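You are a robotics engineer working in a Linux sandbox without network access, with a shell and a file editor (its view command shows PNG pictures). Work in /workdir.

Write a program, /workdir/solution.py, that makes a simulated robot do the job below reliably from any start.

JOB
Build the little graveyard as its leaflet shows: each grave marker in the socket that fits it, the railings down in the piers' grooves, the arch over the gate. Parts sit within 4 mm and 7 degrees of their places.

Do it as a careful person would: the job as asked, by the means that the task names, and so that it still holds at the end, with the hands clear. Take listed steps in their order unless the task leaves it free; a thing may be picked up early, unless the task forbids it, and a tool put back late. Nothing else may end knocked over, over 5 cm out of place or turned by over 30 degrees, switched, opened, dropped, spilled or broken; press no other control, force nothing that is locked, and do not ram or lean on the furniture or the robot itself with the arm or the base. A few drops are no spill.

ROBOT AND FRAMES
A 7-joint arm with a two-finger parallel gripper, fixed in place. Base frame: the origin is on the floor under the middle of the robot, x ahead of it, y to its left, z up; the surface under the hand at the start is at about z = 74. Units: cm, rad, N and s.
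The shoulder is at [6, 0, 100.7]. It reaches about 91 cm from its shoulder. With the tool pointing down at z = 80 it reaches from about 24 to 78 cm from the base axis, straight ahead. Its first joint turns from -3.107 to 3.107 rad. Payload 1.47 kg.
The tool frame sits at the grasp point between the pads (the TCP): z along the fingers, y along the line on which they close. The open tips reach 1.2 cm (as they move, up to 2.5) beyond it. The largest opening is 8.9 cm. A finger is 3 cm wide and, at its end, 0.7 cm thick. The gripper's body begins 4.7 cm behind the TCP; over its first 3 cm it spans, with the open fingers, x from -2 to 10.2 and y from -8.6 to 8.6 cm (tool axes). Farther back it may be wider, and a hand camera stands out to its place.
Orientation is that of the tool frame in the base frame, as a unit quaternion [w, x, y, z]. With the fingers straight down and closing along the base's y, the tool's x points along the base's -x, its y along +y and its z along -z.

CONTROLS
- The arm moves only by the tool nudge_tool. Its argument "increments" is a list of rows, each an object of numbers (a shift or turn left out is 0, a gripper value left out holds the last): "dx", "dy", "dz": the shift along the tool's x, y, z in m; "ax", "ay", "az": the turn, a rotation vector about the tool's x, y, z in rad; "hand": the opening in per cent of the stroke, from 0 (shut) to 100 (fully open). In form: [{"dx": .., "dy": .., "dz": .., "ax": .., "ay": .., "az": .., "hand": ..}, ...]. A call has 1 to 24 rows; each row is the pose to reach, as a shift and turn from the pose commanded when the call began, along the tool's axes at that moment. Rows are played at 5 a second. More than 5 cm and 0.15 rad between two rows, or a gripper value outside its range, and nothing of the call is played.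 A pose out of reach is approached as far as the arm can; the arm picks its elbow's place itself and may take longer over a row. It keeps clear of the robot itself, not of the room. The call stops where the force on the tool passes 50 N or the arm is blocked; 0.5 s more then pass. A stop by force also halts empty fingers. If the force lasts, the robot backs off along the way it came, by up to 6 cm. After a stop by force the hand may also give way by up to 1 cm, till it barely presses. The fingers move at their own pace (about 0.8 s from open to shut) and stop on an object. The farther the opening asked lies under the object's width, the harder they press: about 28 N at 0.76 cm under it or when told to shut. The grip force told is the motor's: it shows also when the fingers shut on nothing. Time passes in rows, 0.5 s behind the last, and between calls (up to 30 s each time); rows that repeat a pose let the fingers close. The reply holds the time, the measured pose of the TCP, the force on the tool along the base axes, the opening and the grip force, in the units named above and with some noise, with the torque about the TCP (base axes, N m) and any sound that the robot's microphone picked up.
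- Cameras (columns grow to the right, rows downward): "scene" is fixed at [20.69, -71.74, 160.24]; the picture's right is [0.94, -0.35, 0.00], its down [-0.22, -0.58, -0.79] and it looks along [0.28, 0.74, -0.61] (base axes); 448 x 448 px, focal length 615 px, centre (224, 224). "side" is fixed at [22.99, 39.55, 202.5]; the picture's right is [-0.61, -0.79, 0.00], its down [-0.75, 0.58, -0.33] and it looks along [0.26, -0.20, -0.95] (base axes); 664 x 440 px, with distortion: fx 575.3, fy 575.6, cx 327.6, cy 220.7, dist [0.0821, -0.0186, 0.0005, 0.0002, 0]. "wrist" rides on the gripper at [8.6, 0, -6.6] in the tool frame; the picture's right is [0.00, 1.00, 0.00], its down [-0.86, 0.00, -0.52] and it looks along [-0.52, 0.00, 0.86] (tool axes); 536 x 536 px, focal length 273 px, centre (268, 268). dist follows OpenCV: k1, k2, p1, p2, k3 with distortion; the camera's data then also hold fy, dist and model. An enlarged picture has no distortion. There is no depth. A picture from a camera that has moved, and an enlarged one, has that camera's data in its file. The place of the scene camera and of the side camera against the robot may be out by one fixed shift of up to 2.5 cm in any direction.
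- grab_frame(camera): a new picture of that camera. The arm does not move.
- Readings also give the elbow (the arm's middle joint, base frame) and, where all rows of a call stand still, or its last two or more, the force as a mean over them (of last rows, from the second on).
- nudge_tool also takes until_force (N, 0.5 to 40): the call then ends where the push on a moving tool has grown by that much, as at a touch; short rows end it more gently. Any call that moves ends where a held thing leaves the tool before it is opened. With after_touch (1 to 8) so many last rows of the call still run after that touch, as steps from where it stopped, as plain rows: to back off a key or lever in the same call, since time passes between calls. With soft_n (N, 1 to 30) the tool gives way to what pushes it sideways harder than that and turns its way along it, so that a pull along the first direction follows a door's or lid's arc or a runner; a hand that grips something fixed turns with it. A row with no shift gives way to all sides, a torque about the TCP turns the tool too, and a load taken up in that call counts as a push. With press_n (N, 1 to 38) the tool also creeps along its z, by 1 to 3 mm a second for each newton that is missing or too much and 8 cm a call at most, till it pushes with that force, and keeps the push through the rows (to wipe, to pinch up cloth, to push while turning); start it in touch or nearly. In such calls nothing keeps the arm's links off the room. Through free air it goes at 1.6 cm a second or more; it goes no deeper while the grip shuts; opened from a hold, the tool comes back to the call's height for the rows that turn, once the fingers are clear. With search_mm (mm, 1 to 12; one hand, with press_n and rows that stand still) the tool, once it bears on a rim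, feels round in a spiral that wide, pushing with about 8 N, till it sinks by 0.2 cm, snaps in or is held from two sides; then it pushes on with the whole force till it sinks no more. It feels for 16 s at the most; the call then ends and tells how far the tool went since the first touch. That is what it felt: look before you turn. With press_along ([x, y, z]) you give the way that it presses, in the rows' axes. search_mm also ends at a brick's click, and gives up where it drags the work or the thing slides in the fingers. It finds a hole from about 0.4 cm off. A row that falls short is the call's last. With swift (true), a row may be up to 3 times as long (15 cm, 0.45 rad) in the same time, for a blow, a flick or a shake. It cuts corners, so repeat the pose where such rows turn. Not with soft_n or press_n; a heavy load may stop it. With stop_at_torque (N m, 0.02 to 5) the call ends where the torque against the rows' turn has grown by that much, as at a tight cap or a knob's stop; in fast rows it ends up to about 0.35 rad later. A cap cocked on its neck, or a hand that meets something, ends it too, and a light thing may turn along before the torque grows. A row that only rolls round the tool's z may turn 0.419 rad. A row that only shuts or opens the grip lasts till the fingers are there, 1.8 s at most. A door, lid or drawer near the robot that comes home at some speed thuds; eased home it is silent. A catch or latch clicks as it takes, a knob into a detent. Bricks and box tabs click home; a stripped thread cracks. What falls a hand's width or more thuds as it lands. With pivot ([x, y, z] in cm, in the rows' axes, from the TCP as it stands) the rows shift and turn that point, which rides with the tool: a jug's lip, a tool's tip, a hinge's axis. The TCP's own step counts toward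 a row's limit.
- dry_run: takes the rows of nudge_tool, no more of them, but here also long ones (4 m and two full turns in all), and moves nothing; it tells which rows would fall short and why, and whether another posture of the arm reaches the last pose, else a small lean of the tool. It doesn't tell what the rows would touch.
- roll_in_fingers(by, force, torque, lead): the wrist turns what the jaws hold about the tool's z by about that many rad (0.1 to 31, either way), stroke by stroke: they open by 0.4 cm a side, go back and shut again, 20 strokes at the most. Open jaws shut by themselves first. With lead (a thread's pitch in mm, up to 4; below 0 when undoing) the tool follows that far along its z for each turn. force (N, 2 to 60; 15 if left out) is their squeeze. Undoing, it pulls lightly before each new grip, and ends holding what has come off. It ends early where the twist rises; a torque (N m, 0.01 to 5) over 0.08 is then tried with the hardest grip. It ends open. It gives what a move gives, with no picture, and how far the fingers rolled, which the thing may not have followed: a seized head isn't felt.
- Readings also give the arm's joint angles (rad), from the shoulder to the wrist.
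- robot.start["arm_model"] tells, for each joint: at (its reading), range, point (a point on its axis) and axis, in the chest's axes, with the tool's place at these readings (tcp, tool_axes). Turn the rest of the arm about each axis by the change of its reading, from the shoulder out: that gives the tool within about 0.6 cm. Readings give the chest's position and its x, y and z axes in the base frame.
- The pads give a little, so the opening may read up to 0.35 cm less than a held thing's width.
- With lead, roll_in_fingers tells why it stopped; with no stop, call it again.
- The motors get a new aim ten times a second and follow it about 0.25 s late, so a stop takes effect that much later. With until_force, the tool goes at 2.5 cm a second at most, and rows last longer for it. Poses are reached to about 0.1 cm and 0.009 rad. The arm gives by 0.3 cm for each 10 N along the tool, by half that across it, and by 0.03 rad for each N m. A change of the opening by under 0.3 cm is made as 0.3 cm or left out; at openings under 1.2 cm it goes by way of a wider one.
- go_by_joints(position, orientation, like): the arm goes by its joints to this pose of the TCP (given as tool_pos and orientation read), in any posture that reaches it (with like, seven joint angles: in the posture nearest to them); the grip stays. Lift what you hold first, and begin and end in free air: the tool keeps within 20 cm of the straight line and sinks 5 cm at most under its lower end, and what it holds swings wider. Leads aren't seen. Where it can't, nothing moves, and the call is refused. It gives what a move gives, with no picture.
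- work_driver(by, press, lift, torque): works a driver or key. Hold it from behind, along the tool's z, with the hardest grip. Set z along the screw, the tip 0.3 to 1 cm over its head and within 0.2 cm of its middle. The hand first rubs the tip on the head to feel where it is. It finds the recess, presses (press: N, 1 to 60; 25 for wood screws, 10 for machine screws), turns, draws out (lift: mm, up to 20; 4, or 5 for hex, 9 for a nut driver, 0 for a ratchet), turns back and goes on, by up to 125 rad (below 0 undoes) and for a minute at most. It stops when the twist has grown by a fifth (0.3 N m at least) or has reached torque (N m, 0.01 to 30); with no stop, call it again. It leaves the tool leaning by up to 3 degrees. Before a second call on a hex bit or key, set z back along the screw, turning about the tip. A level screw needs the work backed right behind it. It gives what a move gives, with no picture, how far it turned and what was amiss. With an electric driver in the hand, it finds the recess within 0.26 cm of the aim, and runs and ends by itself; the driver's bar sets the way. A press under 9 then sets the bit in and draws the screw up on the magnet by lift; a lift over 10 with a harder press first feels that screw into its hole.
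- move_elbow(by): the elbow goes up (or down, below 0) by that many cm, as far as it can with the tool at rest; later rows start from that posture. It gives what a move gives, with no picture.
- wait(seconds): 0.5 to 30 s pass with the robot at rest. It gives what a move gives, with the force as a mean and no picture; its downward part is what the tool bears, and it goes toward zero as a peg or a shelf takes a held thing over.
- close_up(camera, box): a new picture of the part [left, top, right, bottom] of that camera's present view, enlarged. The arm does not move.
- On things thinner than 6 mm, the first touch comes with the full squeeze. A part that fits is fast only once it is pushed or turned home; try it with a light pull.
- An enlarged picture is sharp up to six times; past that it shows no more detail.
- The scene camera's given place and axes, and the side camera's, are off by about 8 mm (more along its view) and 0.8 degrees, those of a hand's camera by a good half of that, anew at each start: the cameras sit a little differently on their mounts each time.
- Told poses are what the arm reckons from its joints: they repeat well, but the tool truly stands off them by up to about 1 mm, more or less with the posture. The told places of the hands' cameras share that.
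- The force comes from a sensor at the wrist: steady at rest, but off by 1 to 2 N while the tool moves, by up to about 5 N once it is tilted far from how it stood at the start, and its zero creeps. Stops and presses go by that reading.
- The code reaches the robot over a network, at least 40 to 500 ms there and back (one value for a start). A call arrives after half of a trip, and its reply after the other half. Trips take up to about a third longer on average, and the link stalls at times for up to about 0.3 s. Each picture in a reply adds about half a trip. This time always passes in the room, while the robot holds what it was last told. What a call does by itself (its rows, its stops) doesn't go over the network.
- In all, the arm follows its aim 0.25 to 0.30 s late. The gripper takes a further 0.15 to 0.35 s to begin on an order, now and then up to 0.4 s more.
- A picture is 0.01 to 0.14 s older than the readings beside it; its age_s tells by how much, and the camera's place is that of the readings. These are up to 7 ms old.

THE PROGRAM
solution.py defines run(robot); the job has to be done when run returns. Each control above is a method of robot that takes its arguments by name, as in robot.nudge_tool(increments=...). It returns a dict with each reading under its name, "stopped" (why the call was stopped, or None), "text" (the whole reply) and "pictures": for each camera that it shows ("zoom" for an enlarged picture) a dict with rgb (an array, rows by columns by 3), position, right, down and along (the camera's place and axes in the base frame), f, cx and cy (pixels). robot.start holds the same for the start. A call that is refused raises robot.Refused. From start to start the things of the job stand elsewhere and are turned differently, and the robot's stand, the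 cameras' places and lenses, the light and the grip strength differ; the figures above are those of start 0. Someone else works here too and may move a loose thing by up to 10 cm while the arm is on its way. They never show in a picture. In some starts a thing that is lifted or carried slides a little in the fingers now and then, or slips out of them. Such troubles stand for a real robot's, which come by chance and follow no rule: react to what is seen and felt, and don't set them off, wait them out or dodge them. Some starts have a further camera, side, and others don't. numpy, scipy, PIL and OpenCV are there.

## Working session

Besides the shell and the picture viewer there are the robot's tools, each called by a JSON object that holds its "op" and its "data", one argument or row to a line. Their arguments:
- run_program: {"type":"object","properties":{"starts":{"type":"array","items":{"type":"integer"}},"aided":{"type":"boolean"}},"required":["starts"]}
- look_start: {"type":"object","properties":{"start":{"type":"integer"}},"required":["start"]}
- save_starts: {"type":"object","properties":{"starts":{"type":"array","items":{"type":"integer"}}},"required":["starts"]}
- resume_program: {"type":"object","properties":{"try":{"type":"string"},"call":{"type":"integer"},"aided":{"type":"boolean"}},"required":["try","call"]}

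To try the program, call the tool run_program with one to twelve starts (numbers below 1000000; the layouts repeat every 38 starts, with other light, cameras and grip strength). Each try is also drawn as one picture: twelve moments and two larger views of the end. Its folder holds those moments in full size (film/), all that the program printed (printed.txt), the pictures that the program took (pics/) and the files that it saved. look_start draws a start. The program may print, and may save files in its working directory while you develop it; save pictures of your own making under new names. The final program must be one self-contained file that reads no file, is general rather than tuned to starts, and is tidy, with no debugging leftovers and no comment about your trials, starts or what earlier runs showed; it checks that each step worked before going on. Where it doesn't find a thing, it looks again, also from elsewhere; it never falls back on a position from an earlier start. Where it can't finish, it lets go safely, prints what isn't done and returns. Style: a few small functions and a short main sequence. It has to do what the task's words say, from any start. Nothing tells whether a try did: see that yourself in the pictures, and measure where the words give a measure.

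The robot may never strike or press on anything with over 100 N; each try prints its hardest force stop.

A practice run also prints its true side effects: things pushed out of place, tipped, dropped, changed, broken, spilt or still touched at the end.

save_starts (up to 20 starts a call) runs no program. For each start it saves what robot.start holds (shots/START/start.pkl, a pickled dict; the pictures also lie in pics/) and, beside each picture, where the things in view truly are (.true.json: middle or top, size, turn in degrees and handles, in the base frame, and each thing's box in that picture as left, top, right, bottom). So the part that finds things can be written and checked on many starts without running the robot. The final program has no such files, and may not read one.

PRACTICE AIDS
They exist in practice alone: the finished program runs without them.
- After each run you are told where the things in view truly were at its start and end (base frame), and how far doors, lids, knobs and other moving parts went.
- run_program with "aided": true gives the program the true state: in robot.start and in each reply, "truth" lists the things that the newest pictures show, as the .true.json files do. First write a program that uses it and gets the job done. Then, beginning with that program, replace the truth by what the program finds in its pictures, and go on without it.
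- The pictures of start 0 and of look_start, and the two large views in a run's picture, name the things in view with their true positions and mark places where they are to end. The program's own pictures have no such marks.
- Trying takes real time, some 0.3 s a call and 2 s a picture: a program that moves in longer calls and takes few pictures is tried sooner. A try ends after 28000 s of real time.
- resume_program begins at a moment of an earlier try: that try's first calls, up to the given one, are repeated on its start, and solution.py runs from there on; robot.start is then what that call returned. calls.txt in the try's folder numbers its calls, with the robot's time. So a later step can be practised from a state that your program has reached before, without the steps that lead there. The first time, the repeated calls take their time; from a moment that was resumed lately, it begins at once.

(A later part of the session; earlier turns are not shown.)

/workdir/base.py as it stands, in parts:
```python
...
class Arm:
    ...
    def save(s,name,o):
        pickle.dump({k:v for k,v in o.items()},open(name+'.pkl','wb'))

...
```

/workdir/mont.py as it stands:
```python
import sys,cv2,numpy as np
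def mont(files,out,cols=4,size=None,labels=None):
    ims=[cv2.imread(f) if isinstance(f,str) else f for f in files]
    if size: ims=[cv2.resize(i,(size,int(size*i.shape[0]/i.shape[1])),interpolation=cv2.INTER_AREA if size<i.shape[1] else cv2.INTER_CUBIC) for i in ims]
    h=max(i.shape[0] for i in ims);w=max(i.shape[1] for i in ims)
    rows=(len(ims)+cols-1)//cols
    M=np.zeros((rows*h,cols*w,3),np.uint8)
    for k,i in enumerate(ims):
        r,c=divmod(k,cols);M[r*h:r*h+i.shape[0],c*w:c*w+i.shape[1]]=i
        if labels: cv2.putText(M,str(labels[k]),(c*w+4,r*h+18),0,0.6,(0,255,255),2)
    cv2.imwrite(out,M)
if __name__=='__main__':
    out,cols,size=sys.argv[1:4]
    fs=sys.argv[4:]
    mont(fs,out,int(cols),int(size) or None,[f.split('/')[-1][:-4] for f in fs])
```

View /workdir/v/a.png

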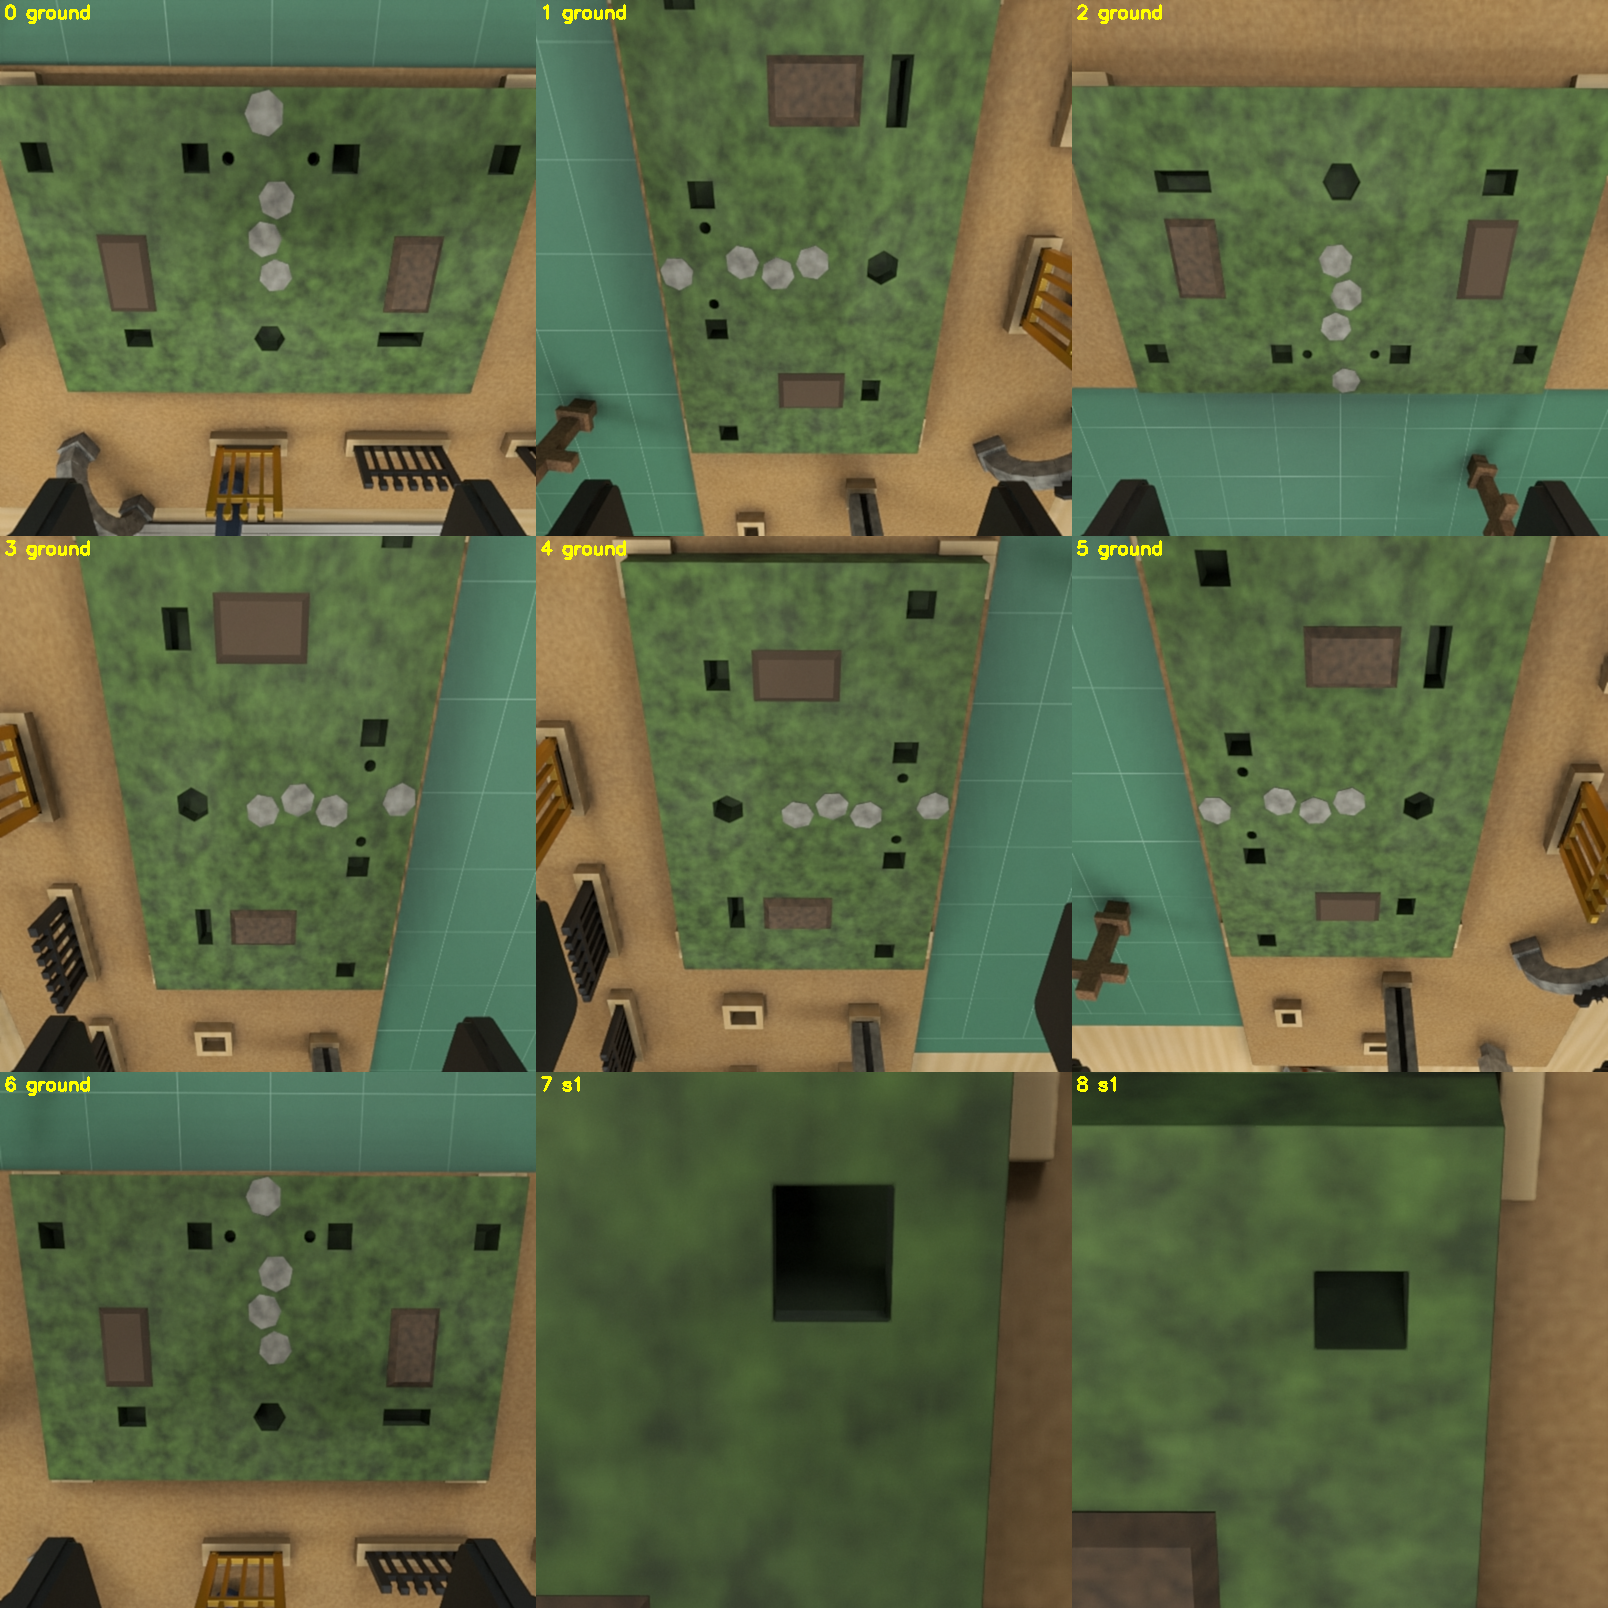

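View /workdir/v/c.png

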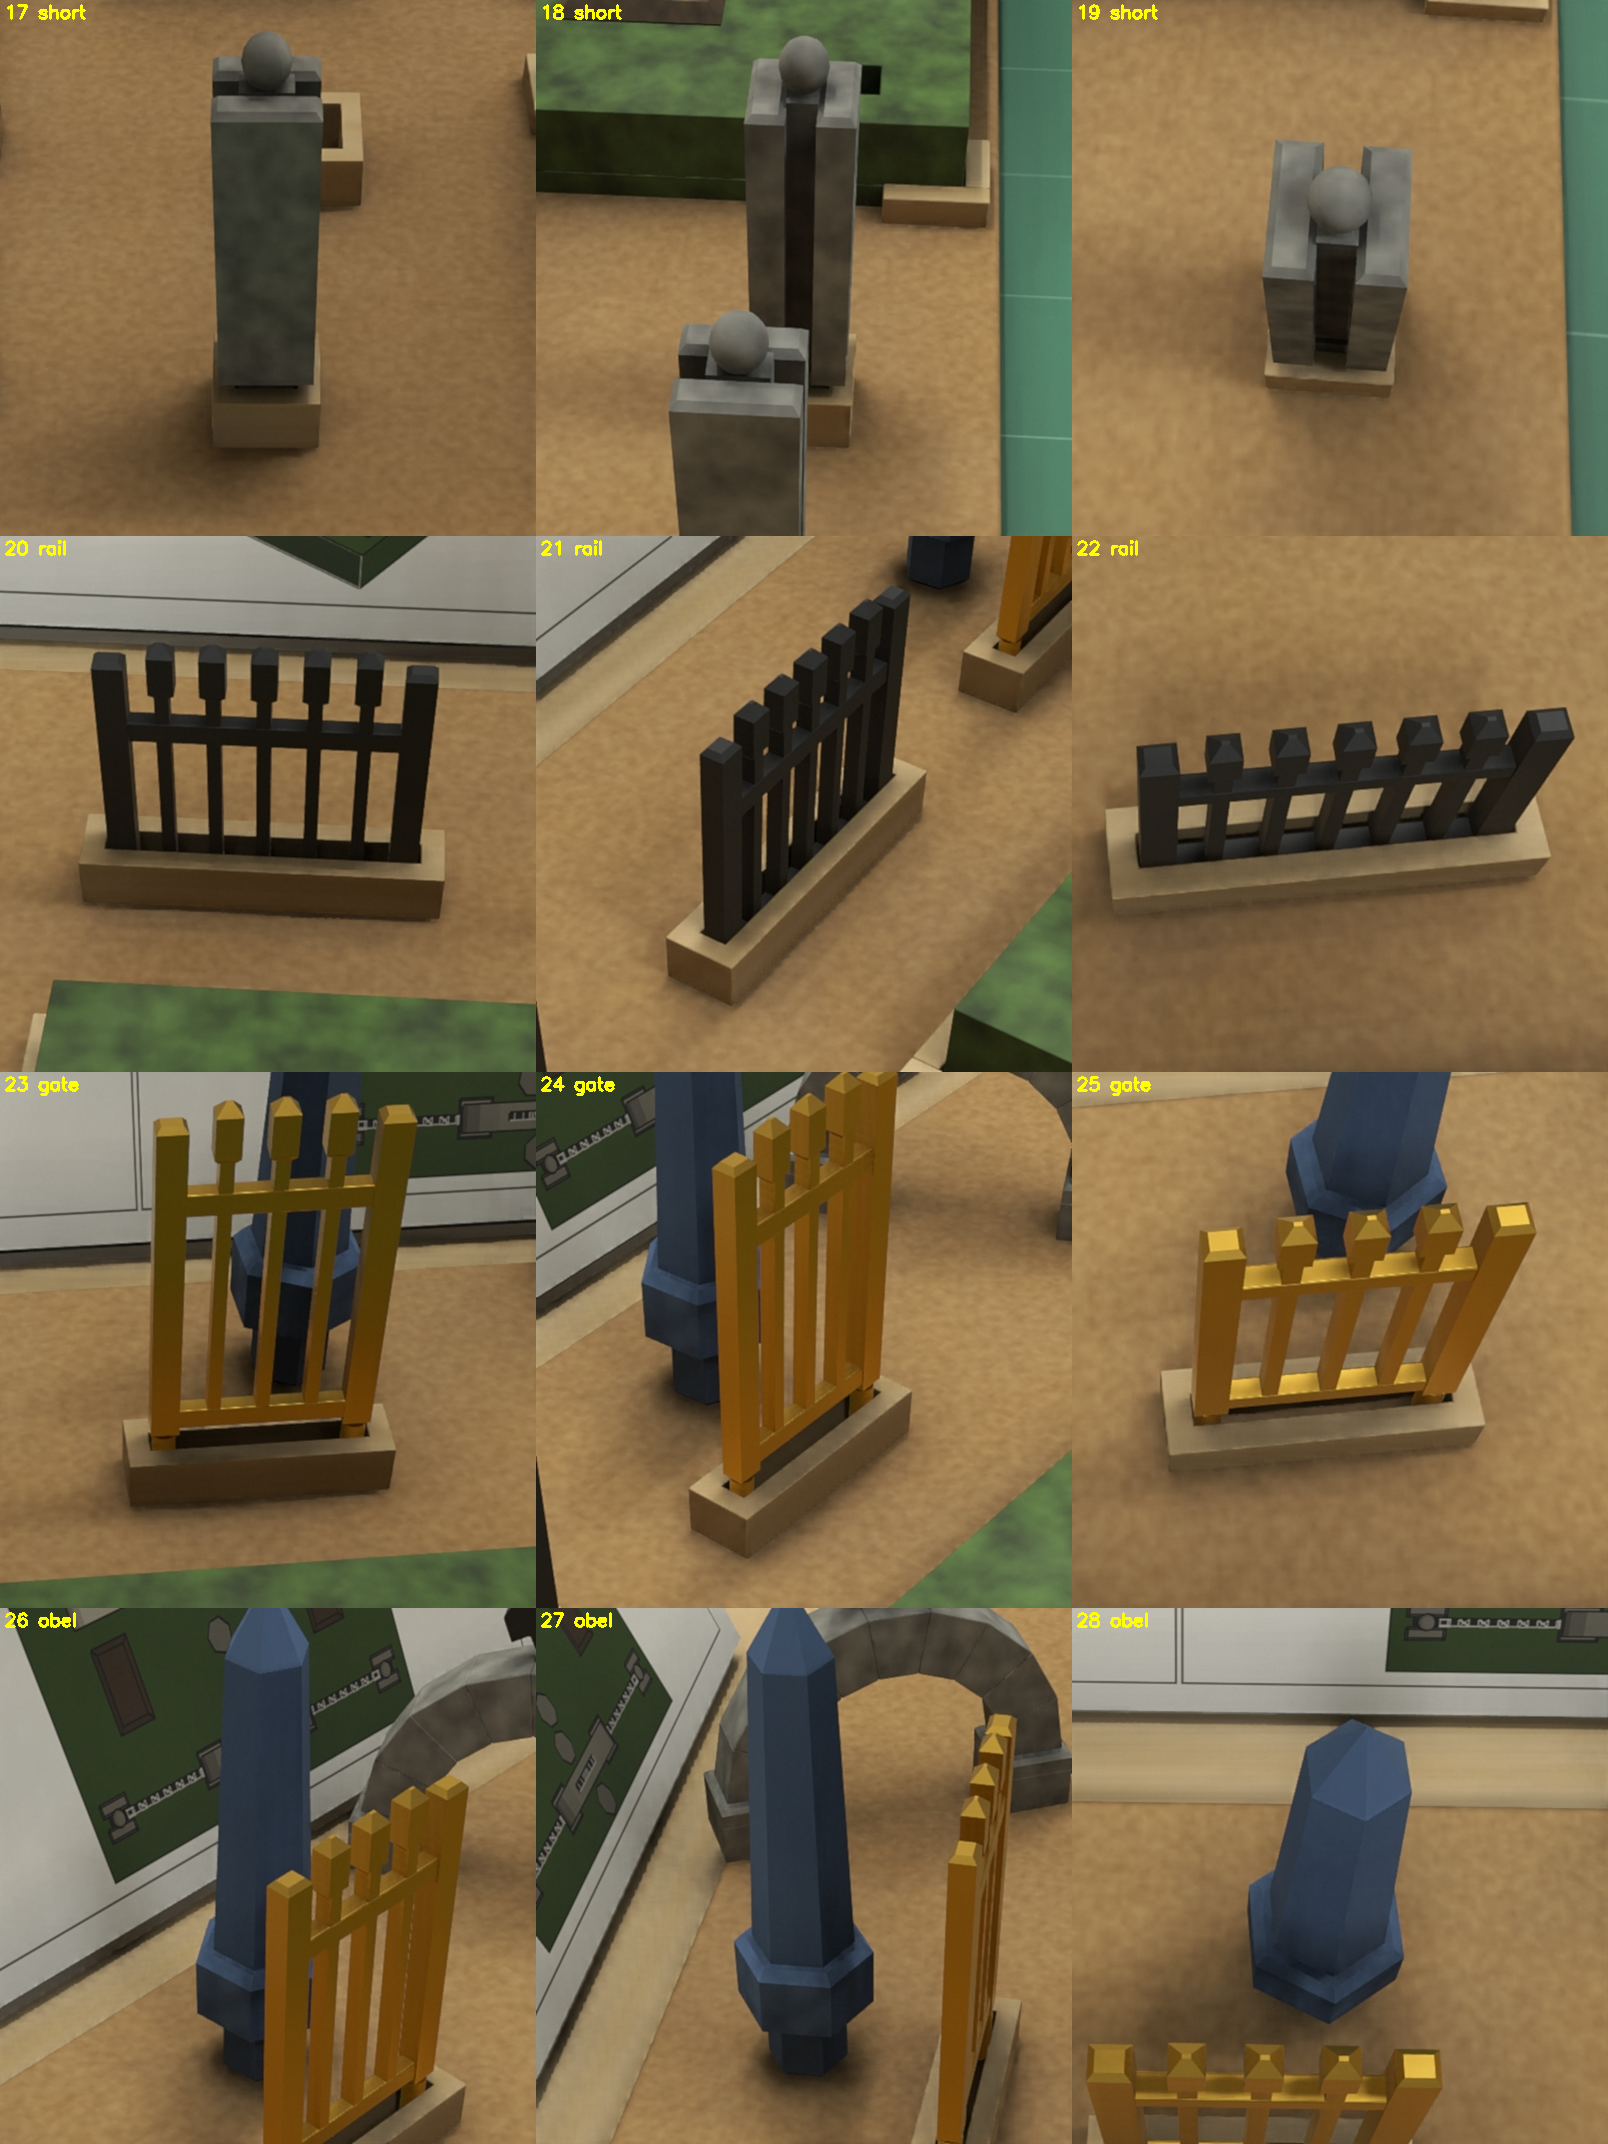

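View /workdir/v/d.png

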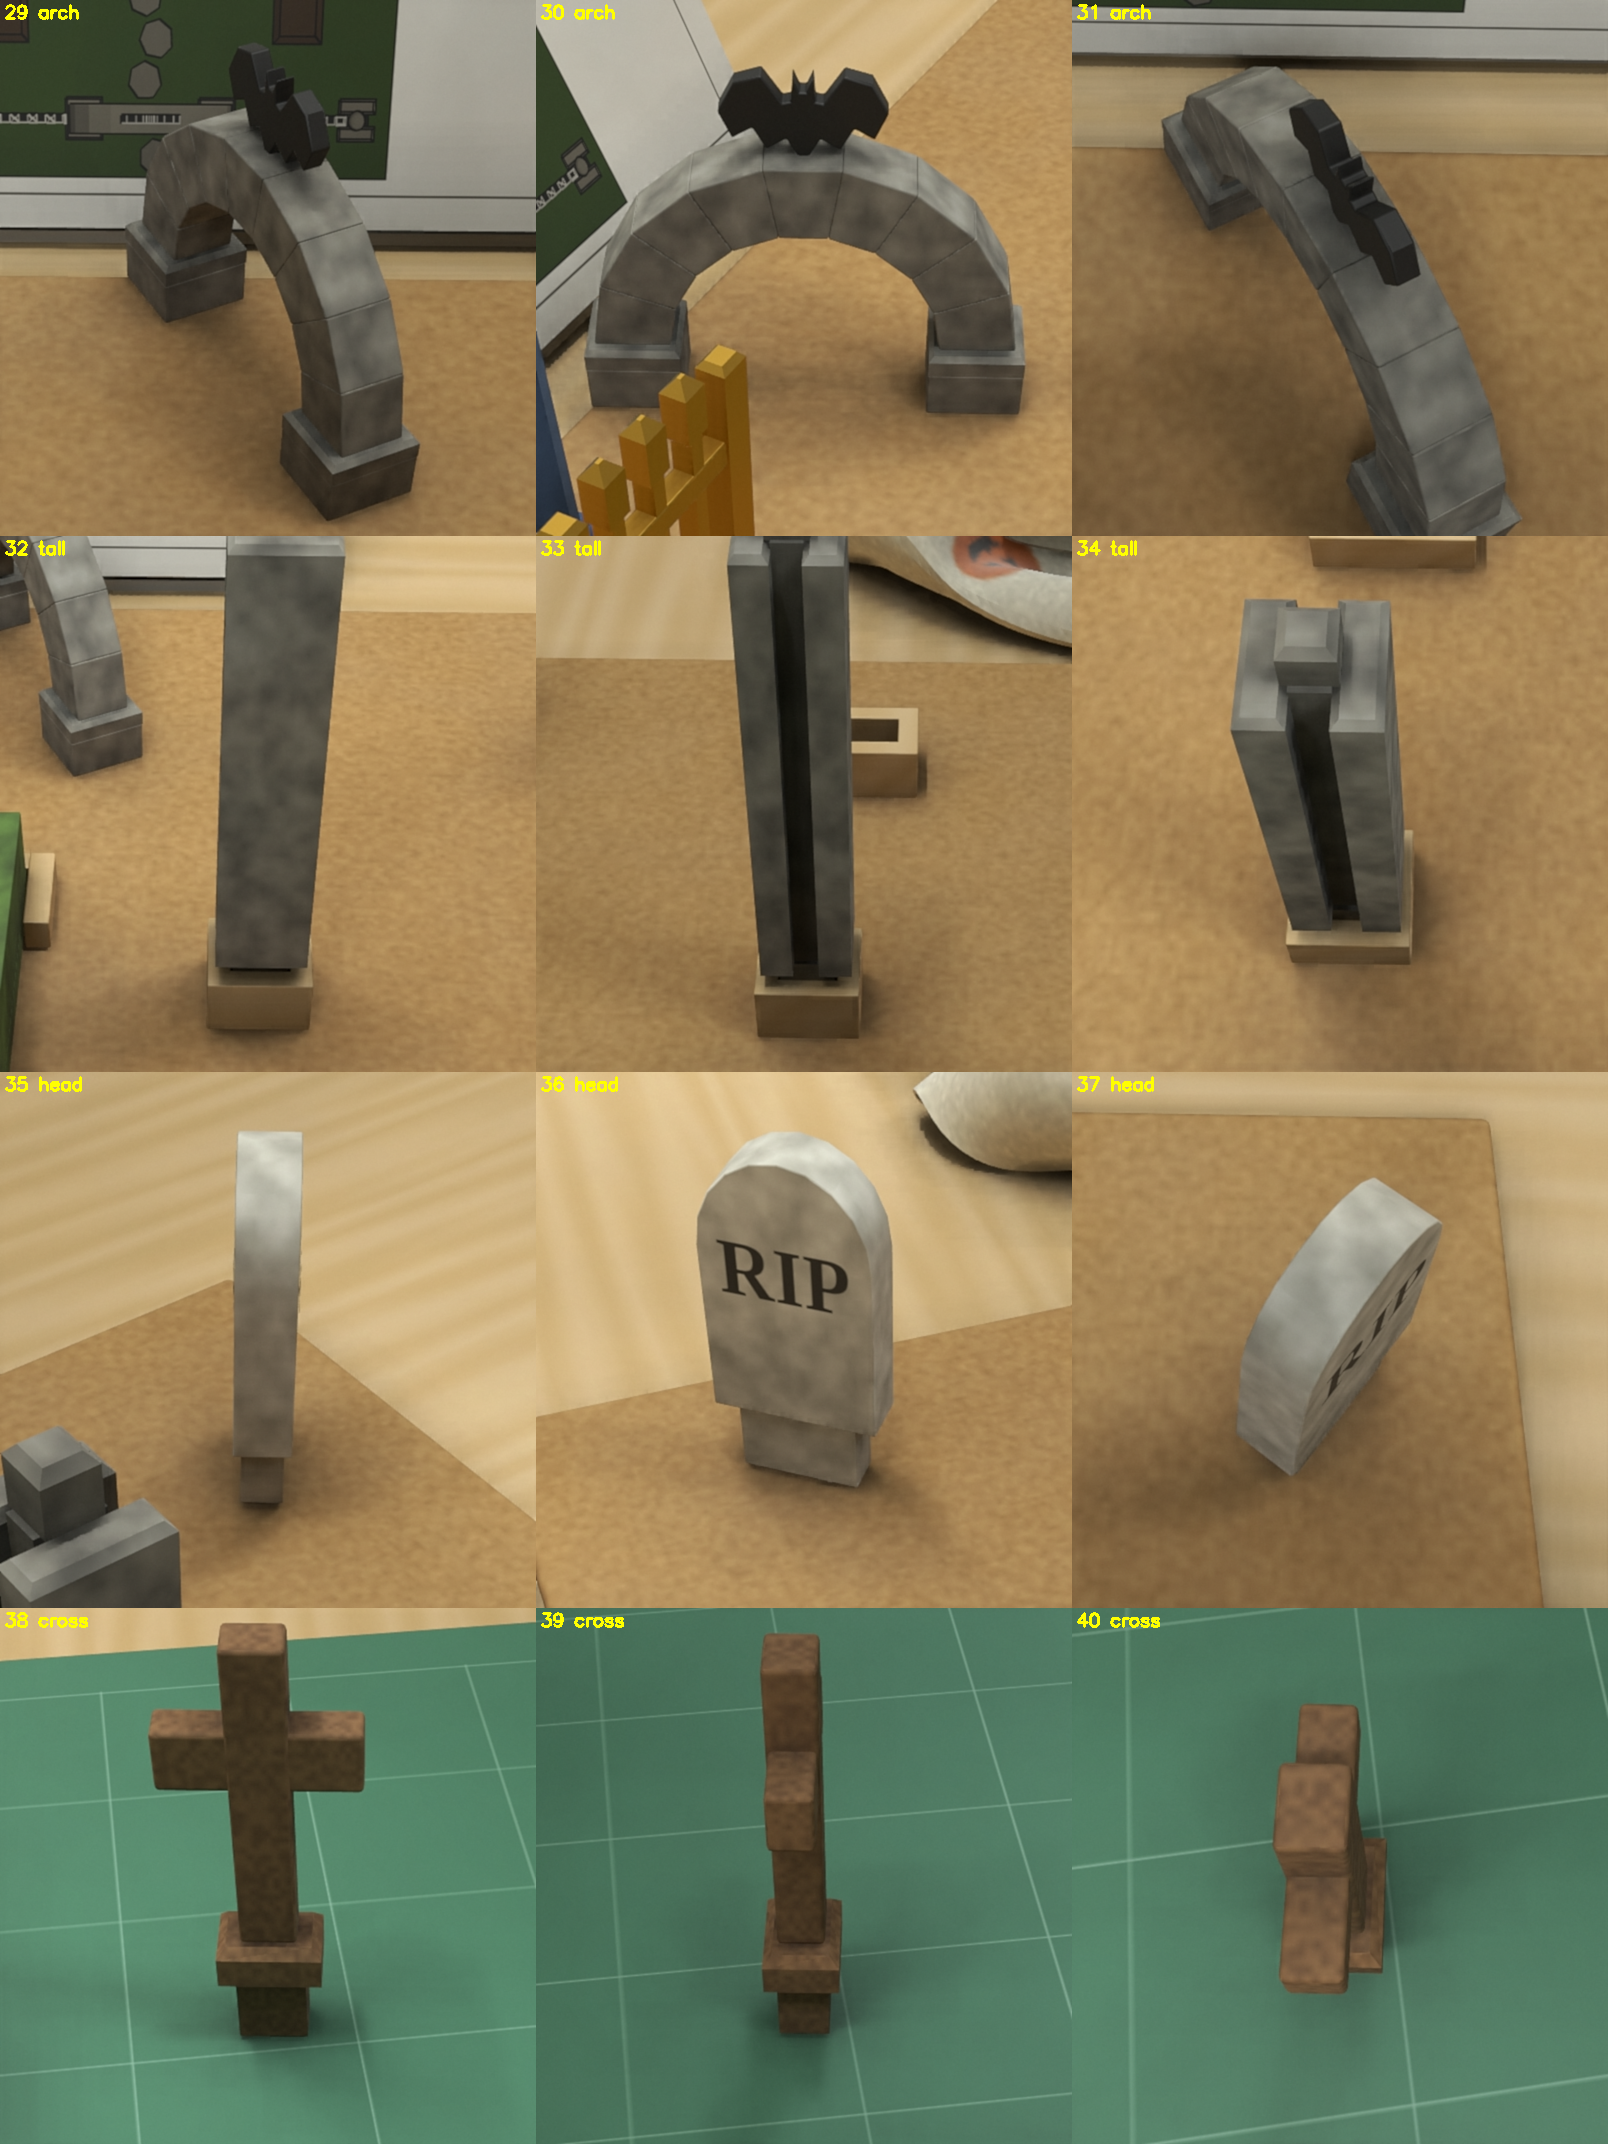

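```bash
cd /workdir; cat > geo.py <<'E'
import numpy as np, cv2, pickle
from scipy.spatial import ConvexHull
from scipy.spatial.transform import Rotation as Rot
from scipy.optimize import least_squares
from scipy.ndimage import map_coordinates

def pose(p=(0,0,0),w=(0,0,0)):
    T=np.eye(4); T[:3,:3]=Rot.from_rotvec(w).as_matrix(); T[:3,3]=p; return T
def apply(T,P): return np.asarray(P,float)@T[:3,:3].T+T[:3,3]
def cam_T(c):
    T=np.eye(4); T[:3,:3]=Rot.from_matrix(np.c_[c['right'],c['down'],c['along']]).as_matrix(); T[:3,3]=c['position']; return T
def proj(c,T,P):
    Q=(np.asarray(P,float)-T[:3,3])@T[:3,:3]
    return Q[...,:2]/Q[...,2:]*c['f']+[c['cx']-.5,c['cy']-.5]
def back(c,T,uv,z):
    d=np.c_[(np.atleast_2d(uv)-[c['cx']-.5,c['cy']-.5])/c['f'],np.ones(len(np.atleast_2d(uv)))]@T[:3,:3].T
    return T[:3,3]+d*((z-T[2,3])/d[:,2:])
def search(img,uv,n,reach,dark=False):
    s=np.arange(-reach-1,reach+1.01,.5)
    t=np.c_[-n[:,1],n[:,0]]
    prof=0
    for k in (-1.5,0,1.5):
        q=(uv+k*t)[:,None]+s[None,:,None]*n[:,None]
        prof=prof+cv2.remap(img,q[...,0].astype('f'),q[...,1].astype('f'),cv2.INTER_LINEAR)
    g=np.linalg.norm(prof[:,3:]-prof[:,:-3],axis=2)/3
    ss=(s[3:]+s[:-3])/2
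    i=np.clip((g*np.exp(-.5*(ss/reach)**2)).argmax(1),1,len(ss)-2); r=np.arange(len(uv))
    a,b,c=g[r,i-1],g[r,i],g[r,i+1]
    return ss[i]+.5*np.clip(.5*(a-c)/np.minimum(a-2*b+c,-1e-6),-1,1),b
E
cat > cal0.py <<'E'
from geo import *
L=pickle.load(open('runs/006_start0/log.pkl','rb'))
c=L[0]['pic'];T=cam_T(c)
for uv in [(37,157),(195,158),(228,158),(313,158),(346,158),(504,159),(139,338),(270,338),(401,339),(67,391),(471,392)]:
    print(back(c,T,uv,77.1).round(2)-[55.8,17,0])
def rect(x,y,a,b): return [(x-a/2,y-b/2),(x+a/2,y-b/2),(x+a/2,y+b/2),(x-a/2,y+b/2)]
def ngon(x,y,r,n): return [(x+r*np.cos(2*np.pi*k/n),y+r*np.sin(2*np.pi*k/n)) for k in range(n)]
names='yf xs xt xg sq rg ym xh ha hb rh xc ca cb W D'.split()
x0=[-4.8,11,3.6,2.05,1.26,.3,4.2,-7.7,2.6,.9,.92,7.7,1.5,1.1,26,16]
def polys(x):
    yf,xs,xt,xg,sq,rg,ym,xh,ha,hb,rh,xc,ca,cb,W,D=x
    return [rect(s*v,yf,sq,sq) for s in(-1,1) for v in (xs,xt)]+[ngon(s*xg,yf,rg,12) for s in (-1,1)]+[rect(xh,ym,ha,hb),ngon(0,ym,rh,6),rect(xc,ym,ca,cb),rect(0,0,W,D)]
def samples(x):
    P=[];Dr=[]
    for k,p in enumerate(polys(x)):
        p=np.c_[np.array(p),np.zeros(len(p))]
        for a,b in zip(p,np.roll(p,-1,0)):
            for t in ([.5] if len(p)==12 else np.linspace(.2,.8,4) if k<9 else np.linspace(.15,.85,12)): P.append(a+(b-a)*t);Dr.append((b-a)/np.linalg.norm(b-a))
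    return np.array(P),np.array(Dr)
views=L[:17]
ims=[cv2.GaussianBlur(np.sqrt(l['pic']['rgb'].astype('f')),(0,0),.7) for l in views]
x=np.r_[np.zeros(6),55.8,17,77.1,-np.pi/2,x0,0]
def model(x,c):
    P,Dr=samples(x[10:-1]); G=pose(x[6:9],[0,0,x[9]]); T=cam_T(c)@pose(x[:3],x[3:6])
    c=dict(c,f=c['f']*(1+x[-1]))
    return proj(c,T,apply(G,P)),proj(c,T,apply(G,P+.01*Dr))
for it,(reach,nv) in enumerate([(14,7),(12,7),(8,7),(5,7),(3,7),(10,17),(6,17),(4,17),(3,17),(2,17)]):
    obs=[]
    for l,im in zip(views[:nv],ims):
        uv,u2=model(x,l['pic']); t=u2-uv; t/=np.linalg.norm(t,axis=1)[:,None]; n=np.c_[-t[:,1],t[:,0]]
        ok=((uv>10)&(uv<526)).all(1)
        d,g=search(im,uv,n,reach)
        obs.append((l['pic'],ok&(g>.4),uv+d[:,None]*n,n))
    def res(x,sep=False):
        r=[((model(x,c)[0]-q)*n).sum(1)[ok]*500/c['f'] for c,ok,q,n in obs]
        return r if sep else np.r_[np.concatenate(r),x[-1]*1e4]
    x=least_squares(res,x,loss='cauchy',f_scale=reach/5).x
    print(it,np.median(abs(res(x))),x[:10].round(4))
print(dict(zip(names,x[10:].round(3))),x[-1])
print([np.median(abs(r)).round(2) for r in res(x,True)])
np.save('cal0.npy',x)
E
python3 cal0.py
```

```text
[[ -5.28 -11.46  77.1 ]]
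[[-5.24 -3.71 77.1 ]]
[[-5.24 -2.09 77.1 ]]
[[-5.24  2.09 77.1 ]]
[[-5.24  3.71 77.1 ]]
[[-5.19 11.48 77.1 ]]
[[ 4.4  -8.02 77.1 ]]
[[ 4.4  0.  77.1]]
[[ 4.47  8.03 77.1 ]]
[[  8.21 -13.4   77.1 ]]
[[ 8.29 13.29 77.1 ]]
0 0.30680380161197573 [-1.88000e-02  2.48000e-02  4.62900e-01  1.30000e-03  1.20000e-03
 -2.30000e-03  5.59304e+01  1.69670e+01  7.72192e+01 -1.57260e+00]
1 0.215323484810653 [-1.82000e-02  1.76000e-02  4.94000e-01  1.30000e-03  1.20000e-03
 -2.90000e-03  5.59259e+01  1.69655e+01  7.72096e+01 -1.57250e+00]
2 0.2032549030077132 [-1.74000e-02  2.11000e-02  4.90100e-01  1.50000e-03  1.20000e-03
 -2.90000e-03  5.59183e+01  1.69666e+01  7.72081e+01 -1.57250e+00]
3 0.19671337864982982 [-1.80000e-02  2.18000e-02  4.92900e-01  1.60000e-03  1.30000e-03
 -3.00000e-03  5.59126e+01  1.69667e+01  7.72031e+01 -1.57240e+00]
4 0.19120731146304007 [-1.67000e-02  2.08000e-02  4.94600e-01  1.60000e-03  1.30000e-03
 -3.10000e-03  5.59114e+01  1.69666e+01  7.72018e+01 -1.57220e+00]
5 0.23092054155233943 [-3.43000e-02  1.00000e-02  5.34500e-01  1.50000e-03  2.20000e-03
 -4.30000e-03  5.59214e+01  1.69660e+01  7.71978e+01 -1.57070e+00]
6 0.22535291290621529 [-3.15000e-02  9.50000e-03  5.36900e-01  1.60000e-03  2.10000e-03
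 -4.20000e-03  5.59137e+01  1.69659e+01  7.71936e+01 -1.57070e+00]
7 0.2153583315861264 [-2.83000e-02  8.40000e-03  5.34000e-01  1.50000e-03  2.00000e-03
 -4.10000e-03  5.59123e+01  1.69657e+01  7.71942e+01 -1.57090e+00]
8 0.21142109797429023 [-2.52000e-02  8.10000e-03  5.32200e-01  1.50000e-03  1.90000e-03
 -4.10000e-03  5.59115e+01  1.69656e+01  7.71943e+01 -1.57100e+00]
9 0.20912057650540555 [-2.10000e-02  7.00000e-03  5.26900e-01  1.40000e-03  1.70000e-03
 -4.10000e-03  5.59128e+01  1.69655e+01  7.71973e+01 -1.57110e+00]
{'yf': np.float64(-5.12), 'xs': np.float64(11.207), 'xt': np.float64(3.606), 'xg': np.float64(2.054), 'sq': np.float64(1.228), 'rg': np.float64(0.269), 'ym': np.float64(4.29), 'xh': np.float64(-7.812), 'ha': np.float64(2.653), 'hb': np.float64(0.955), 'rh': np.float64(0.927), 'xc': np.float64(7.808), 'ca': np.float64(1.529), 'cb': np.float64(1.147), 'W': np.float64(25.997), 'D': np.float64(16.181)} -2.992400769260891e-06
[np.float64(0.26), np.float64(0.24), np.float64(0.15), np.float64(0.22), np.float64(0.15), np.float64(0.19), np.float64(0.22), np.float64(0.17), np.float64(0.46), np.float64(0.63), np.float64(0.55), np.float64(0.39), np.float64(0.21), np.float64(0.4), np.float64(0.54), np.float64(0.39), np.float64(0.24)]
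```

```bash
cd /workdir; cat >> geo.py <<'E'

def rect(a,b,x=0,y=0): return np.array([(-a,-b),(a,-b),(a,b),(-a,b)])/2+[x,y]
def ngon(r,n,x=0,y=0):
    a=np.arange(n)*2*np.pi/n
    return np.c_[x+r*np.cos(a),y+r*np.sin(a)]
def stack(*levels): return np.vstack([np.c_[o,np.full(len(o),z)] for o,z in levels])
def block(a,b,z0,z1,x=0,y=0,ch=0):
    if ch: return stack((rect(a,b,x,y),z0),(rect(a,b,x,y),z1-ch),(rect(a-2*ch,b-2*ch,x,y),z1))
    return stack((rect(a,b,x,y),z0),(rect(a,b,x,y),z1))
def slab(xz,t): return np.array([(x,s*t/2,z) for x,z in xz for s in (-1,1)])
class Shape:
    def __init__(s,solids,step=.25):
        s.V=np.vstack(solids); planes=[]; E=[]; off=0
        for k,v in enumerate(solids):
            h=ConvexHull(v); eq=h.equations
            planes.append(eq[np.unique(eq.round(4),axis=0,return_index=True)[1]])
            for i,nb in enumerate(h.neighbors):
                for j in nb:
                    if j>i and eq[i,:3]@eq[j,:3]<.9995:
                        a,b=np.intersect1d(h.simplices[i],h.simplices[j])
                        n=max(1,int(round(np.linalg.norm(v[a]-v[b])/step)))
                        for t in (np.arange(n)+.5)/n: E.append((a+off,b+off,t,k,*eq[i,:3],*eq[j,:3]))
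            off+=len(v)
        m=max(map(len,planes)); s.planes=np.array([np.vstack([p]+[p[:1]]*(m-len(p))) for p in planes])
        E=np.array(E); s.a,s.b,s.t,s.k=E[:,0].astype(int),E[:,1].astype(int),E[:,2:3],E[:,3].astype(int); s.n1,s.n2=E[:,4:7],E[:,7:10]
        s.P,s.D=s.pts(s.V)
        d=(np.einsum('smk,nk->nsm',s.planes[...,:3],s.P)+s.planes[...,3]).max(2); d[np.arange(len(d)),s.k]=1
        s.free=d.min(1)>.02
    def pts(s,V):
        D=V[s.b]-V[s.a]
        return V[s.a]+D*s.t,D/np.linalg.norm(D,axis=1)[:,None]
    def hides(s,C,P):
        a=s.planes[...,:3]@C+s.planes[...,3]+.01; b=np.einsum('smk,nk->nsm',s.planes[...,:3],P-C)
        t=-a/np.where(abs(b)<1e-9,1e-9,b)
        return (np.where(b<0,t,0).max(2)<np.where(b>=0,t,1).min(2).clip(max=1)).any(1)
    def visible(s,C):
        v=C-s.P; v/=np.linalg.norm(v,axis=1)[:,None]
        f1=(s.n1*v).sum(1);f2=(s.n2*v).sum(1)
        sil=(f1>0)!=(f2>0); crease=(np.minimum(f1,f2)>.1)&((s.n1*s.n2).sum(1)<.8)
        ok=s.free&(sil|crease); ok[ok]=~s.hides(C,s.P[ok])
        return ok,sil
E
cat > meas.py <<'E'
from geo import *
import sys
from mont import mont
L=pickle.load(open('runs/006_start0/log.pkl','rb')); cal=np.load('cal0.npy'); X=pose(cal[:3],cal[3:6])
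def pier(p,tall):
    f=(p['w']-p['g'])/2
    S=[block(p['l'],f,p['z0'],p['h'],0,s*(p['g']+f)/2,p['ch']) for s in(-1,1)]+[block(p['web'],p['g']+.2,p['z0'],p['h']-.1),block(1.2,1.2,0,p['z0']),block(p['hw'],p['hw'],0,p['hh'])]
    if tall: S+=[block(p['pw'],p['pw'],p['h']-.1,p['top'],ch=p['pc'])]
    else: S+=[stack(*[(ngon(p['r']*np.cos(a),12),p['top']-p['r']+p['r']*np.sin(a)) for a in np.linspace(-1.3,1.3,7)])]
    return S
def fence(p,n,gate):
    z0=p['z0'] if gate else 0
    S=[block(p['pw'],p['t'],z0,p['h'],s*(p['w']-p['pw'])/2,ch=.1) for s in(-1,1)]
    S+=[block(p['w']-.6,p['t'],p['r0'],p['r1']),block(p['w']-.6,p['t'],p['r2'],p['r3'])]
    for k in range(n):
        x=(k-(n-1)/2)*p['sp']
        S+=[block(p['bw'],p['t'],p['r1']-.1,p['k0']+.05,x),stack((rect(p['kw'],p['t'],x),p['k0']),(rect(p['kw'],p['t'],x),p['k1']),(rect(.1,.1,x),p['k2']))]
    if gate: S+=[stack((ngon(p['pr'],12,s*p['px']),0),(ngon(p['pr'],12,s*p['px']),z0+.1)) for s in(-1,1)]
    return S+[block(p['hl'],p['hw'],0,p['hh'])]
def obel(p): return [stack((ngon(p['r0'],6),0),(ngon(p['r0'],6),p['z0'])),stack((ngon(p['r1'],6),p['z0']),(ngon(p['r1'],6),p['z1']),(ngon(p['r2'],6),p['z2'])),stack((ngon(p['r3'],6),p['z2']),(ngon(p['r4'],6),p['z4']),(ngon(.05,6),p['h']))]
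def head(p): return [block(p['a'],p['b'],0,p['z0']),slab([(-p['w']/2,p['z0']),(p['w']/2,p['z0'])]+[(p['w']/2*np.cos(a),p['h']-p['w']/2+p['w']/2*np.sin(a)) for a in np.linspace(0,np.pi,11)],p['t'])]
def cross(p): return [block(p['a'],p['b'],0,p['z0']),block(p['pa'],p['pb'],p['z0'],p['z1'],ch=p['ch']),block(p['w'],p['t'],p['z1'],p['h']),block(p['bw'],p['bt'],p['b0'],p['b1'])]
def arch(p):
    S=[block(p['fw'],p['fw'],0,p['fh'],s*p['fx'],ch=p['ch']) for s in(-1,1)]
    a=np.linspace(0,np.pi,10)
    S+=[slab([(r*np.cos(t),p['zc']+r*np.sin(t)*p['e']) for r in(p['r0'],p['r1']) for t in a[k:k+2]],p['t']) for k in range(9)]
    S+=[slab([(s*x,p['bz']+z) for x,z in [(0.2,0),(.8,.05),(1.3,.3),(1.5,.75),(1.3,1.25),(.8,1.4),(.3,.9)]],p['bt']) for s in(-1,1)]
    return S
M=dict(
 short=(lambda p:pier(p,0),dict(w=2,l=2,g=.6,z0=1.5,h=7.3,ch=.12,web=.9,hw=2.1,hh=1.2,r=.45,top=8.2),[51.3,37.5,74.9,-90],[17,18,19]),
 tall=(lambda p:pier(p,1),dict(w=2,l=2,g=.6,z0=1.5,h=10.1,ch=.12,web=.9,hw=2.1,hh=1.2,pw=.8,pc=.15,top=10.9),[60.3,-1.5,74.9,-90],[32,33,34]),
 rail=(lambda p:fence(p,5,0),dict(w=6.5,pw=.6,t=.5,h=4.8,r0=.4,r1=.8,r2=3.3,r3=3.65,sp=.98,bw=.26,kw=.48,k0=4.05,k1=4.75,k2=5,hl=7.4,hw=1.4,hh=1.2),[69.3,26.5,74.9,-90],[20,21,22]),
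 gate=(lambda p:fence(p,3,1),dict(w=4.7,pw=.6,t=.5,z0=1.4,h=7.2,r0=1.7,r1=2.1,r2=5.7,r3=6.05,sp=1.02,bw=.26,kw=.48,k0=6.45,k1=7.15,k2=7.4,pr=.24,px=2.05,hl=5.6,hw=1.4,hh=1.2),[69.3,15.5,74.9,-90],[23,24,25,26,28]),
 obel=(obel,dict(r0=.9,z0=1.5,r1=1.5,z1=2.6,r2=1.3,z2=2.8,r3=1.1,r4=.75,z4=8.4,h=9.8),[73.1,14.2,74.9,-176],[26,27,28]),
 head=(head,dict(a=2.6,b=.9,z0=1.5,w=3.6,h=6.8,t=1.2),[70.4,-12.2,74.9,-37],[35,36,37]),
 cross=(cross,dict(a=1.5,b=1.1,z0=1.5,pa=2.2,pb=1.6,z1=2.2,ch=.15,w=1.2,t=1.1,h=8.2,bw=4,bt=1,b0=5.5,b1=6.7),[39.6,6.1,74,171],[38,39,40]),
 arch=(arch,dict(fw=2,fh=1.3,fx=3.6,ch=.12,zc=1.3,r0=2.8,r1=4.4,e=.85,t=1.4,bz=4.9,bt=.45),[73.1,4.4,74.9,-152],[29,30,31,27]))
def fit(name,views=None,X=X,L=L,reaches=(10,8,6,5,4,3,3,2)):
    fn,p0,q,vs=M[name]; keys=list(p0); vs=views or vs
    x0=np.r_[q[0]+.1,q[1]-.03,q[2]+.07,np.radians(q[3]),list(p0.values()),np.zeros(2*len(vs))]; x=x0.copy(); K=4+len(keys)
    ims=[cv2.GaussianBlur((L[v]['pic']['rgb'].astype('f')/255)**.8*16,(0,0),.7) for v in vs]
    def uvs(x,sh,i):
        c=L[vs[i]]['pic'];P,D=sh.pts(np.vstack(fn(dict(zip(keys,x[4:K]))))); G=pose(x[:3],[0,0,x[3]]); T=cam_T(c)@X
        return proj(c,T,apply(G,P))+x[K+2*i:K+2*i+2],proj(c,T,apply(G,P+.01*D))+x[K+2*i:K+2*i+2]
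    for reach in reaches:
        sh=Shape(fn(dict(zip(keys,x[4:K]))),.12); obs=[]
        for i,v in enumerate(vs):
            c=L[v]['pic']; C=apply(np.linalg.inv(pose(x[:3],[0,0,x[3]])),(cam_T(c)@X)[:3,3]); ok,sil=sh.visible(C)
            uv,u2=uvs(x,sh,i); t=u2-uv; t/=np.linalg.norm(t,axis=1)[:,None]; n=np.c_[-t[:,1],t[:,0]]
            ok&=((uv>4)&(uv<532)).all(1); d,g=search(ims[i],uv,n,reach)
            obs.append((ok&(g>.25),uv+d[:,None]*n,n,ok))
        def res(x): return np.concatenate([((uvs(x,sh,i)[0]-q)*n).sum(1)[ok] for i,(ok,q,n,_) in enumerate(obs)]+[(x[4:K]-x0[4:K])*reach*2,x[K:]*.5,(x[2:3]-x0[2:3])*50])
        x=least_squares(res,x,loss='soft_l1',f_scale=reach/8,max_nfev=8).x
    print(name,x[:3].round(2),np.degrees(x[3]).round(1),' '.join(f'{k}={v:.3f}' for k,v in zip(keys,x[4:])),x[K:].round(1),np.median(abs(res(x))).round(2))
    out=[]
    for i,v in enumerate(vs[:3]):
        im=L[v]['pic']['rgb'][:,:,::-1].copy()
        for u in uvs(x,sh,i)[0][obs[i][3]]: cv2.circle(im,tuple((u*8).astype(int)),8,(0,0,255),-1,cv2.LINE_AA,3)
        out.append(cv2.rotate(im,cv2.ROTATE_180))
    return out
if __name__=='__main__':
    out=[]
    for n in sys.argv[1:]: out+=fit(n)
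    mont(out,'v/a.png',3)
E
time python3 meas.py short tall rail gate; cp v/a.png v/b.png;  python3 meas.py obel head cross arch
```

```text
short [51.46 37.48 74.87] -90.0 w=2.010 l=2.009 g=0.569 z0=1.558 h=7.298 ch=-0.001 web=0.887 hw=2.313 hh=1.184 r=0.472 top=8.294 [-1.6  9.5  1.5  7.   1.9  1.9] 0.26
tall [60.49 -1.51 74.98] -90.1 w=2.002 l=2.011 g=0.567 z0=1.551 h=9.963 ch=-0.000 web=0.930 hw=2.307 hh=1.172 pw=0.812 pc=0.143 top=10.891 [-1.8  5.4  1.4  1.8  1.5  2. ] 0.18
rail [69.54 26.44 74.95] -90.0 w=6.466 pw=0.596 t=0.475 h=5.115 r0=0.400 r1=0.846 r2=3.219 r3=3.598 sp=0.977 bw=0.251 kw=0.487 k0=3.999 k1=5.207 k2=5.000 hl=7.570 hw=1.621 hh=1.106 [ 1.6 -1.1 -2.1 -2.3  1.3 -3.3] 0.43
gate [69.52 15.45 75.  ] -90.2 w=4.717 pw=0.614 t=0.449 z0=1.352 h=7.423 r0=1.525 r1=1.905 r2=5.510 r3=5.932 sp=1.025 bw=0.260 kw=0.501 k0=6.330 k1=7.560 k2=7.400 pr=0.303 px=2.085 hl=5.661 hw=1.614 hh=1.077 [ 1.  -2.2 -1.3 -1.9  1.5 -1.7 -0.3  0.   1.5 -1.7] 0.65
obel [73.29 14.16 74.98] -175.8 r0=0.904 z0=1.468 r1=1.503 z1=2.600 r2=1.508 z2=2.677 r3=1.116 r4=0.804 z4=8.530 h=9.687 [ 0.5  8.4  1.5  7.  -0.2  3.6] 0.18
head [ 70.62 -12.26  74.97] -37.5 a=2.623 b=0.906 z0=1.476 w=3.588 h=6.691 t=1.198 [ 0.9  9.  -0.4  6.2  1.1  1.7] 0.23
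cross [39.75  6.07 74.07] 171.1 a=1.497 b=1.108 z0=1.471 pa=2.215 pb=1.615 z1=2.078 ch=-0.003 w=1.177 t=0.989 h=8.082 bw=3.991 bt=0.897 b0=5.557 b1=6.571 [ 1.3  7.4 -0.4  4.2  3.6 -0.5] 0.24
arch [73.27  4.41 75.03] -152.3 fw=2.004 fh=1.182 fx=3.606 ch=-0.001 zc=1.295 r0=2.823 r1=4.396 e=0.847 t=1.388 bz=4.988 bt=0.376 [-2.9  3.1 -0.2  4.1 -2.3  0.8  1.5  3.6] 0.27
real	0m21.374s
user	0m29.179s
sys	0m0.257s
```

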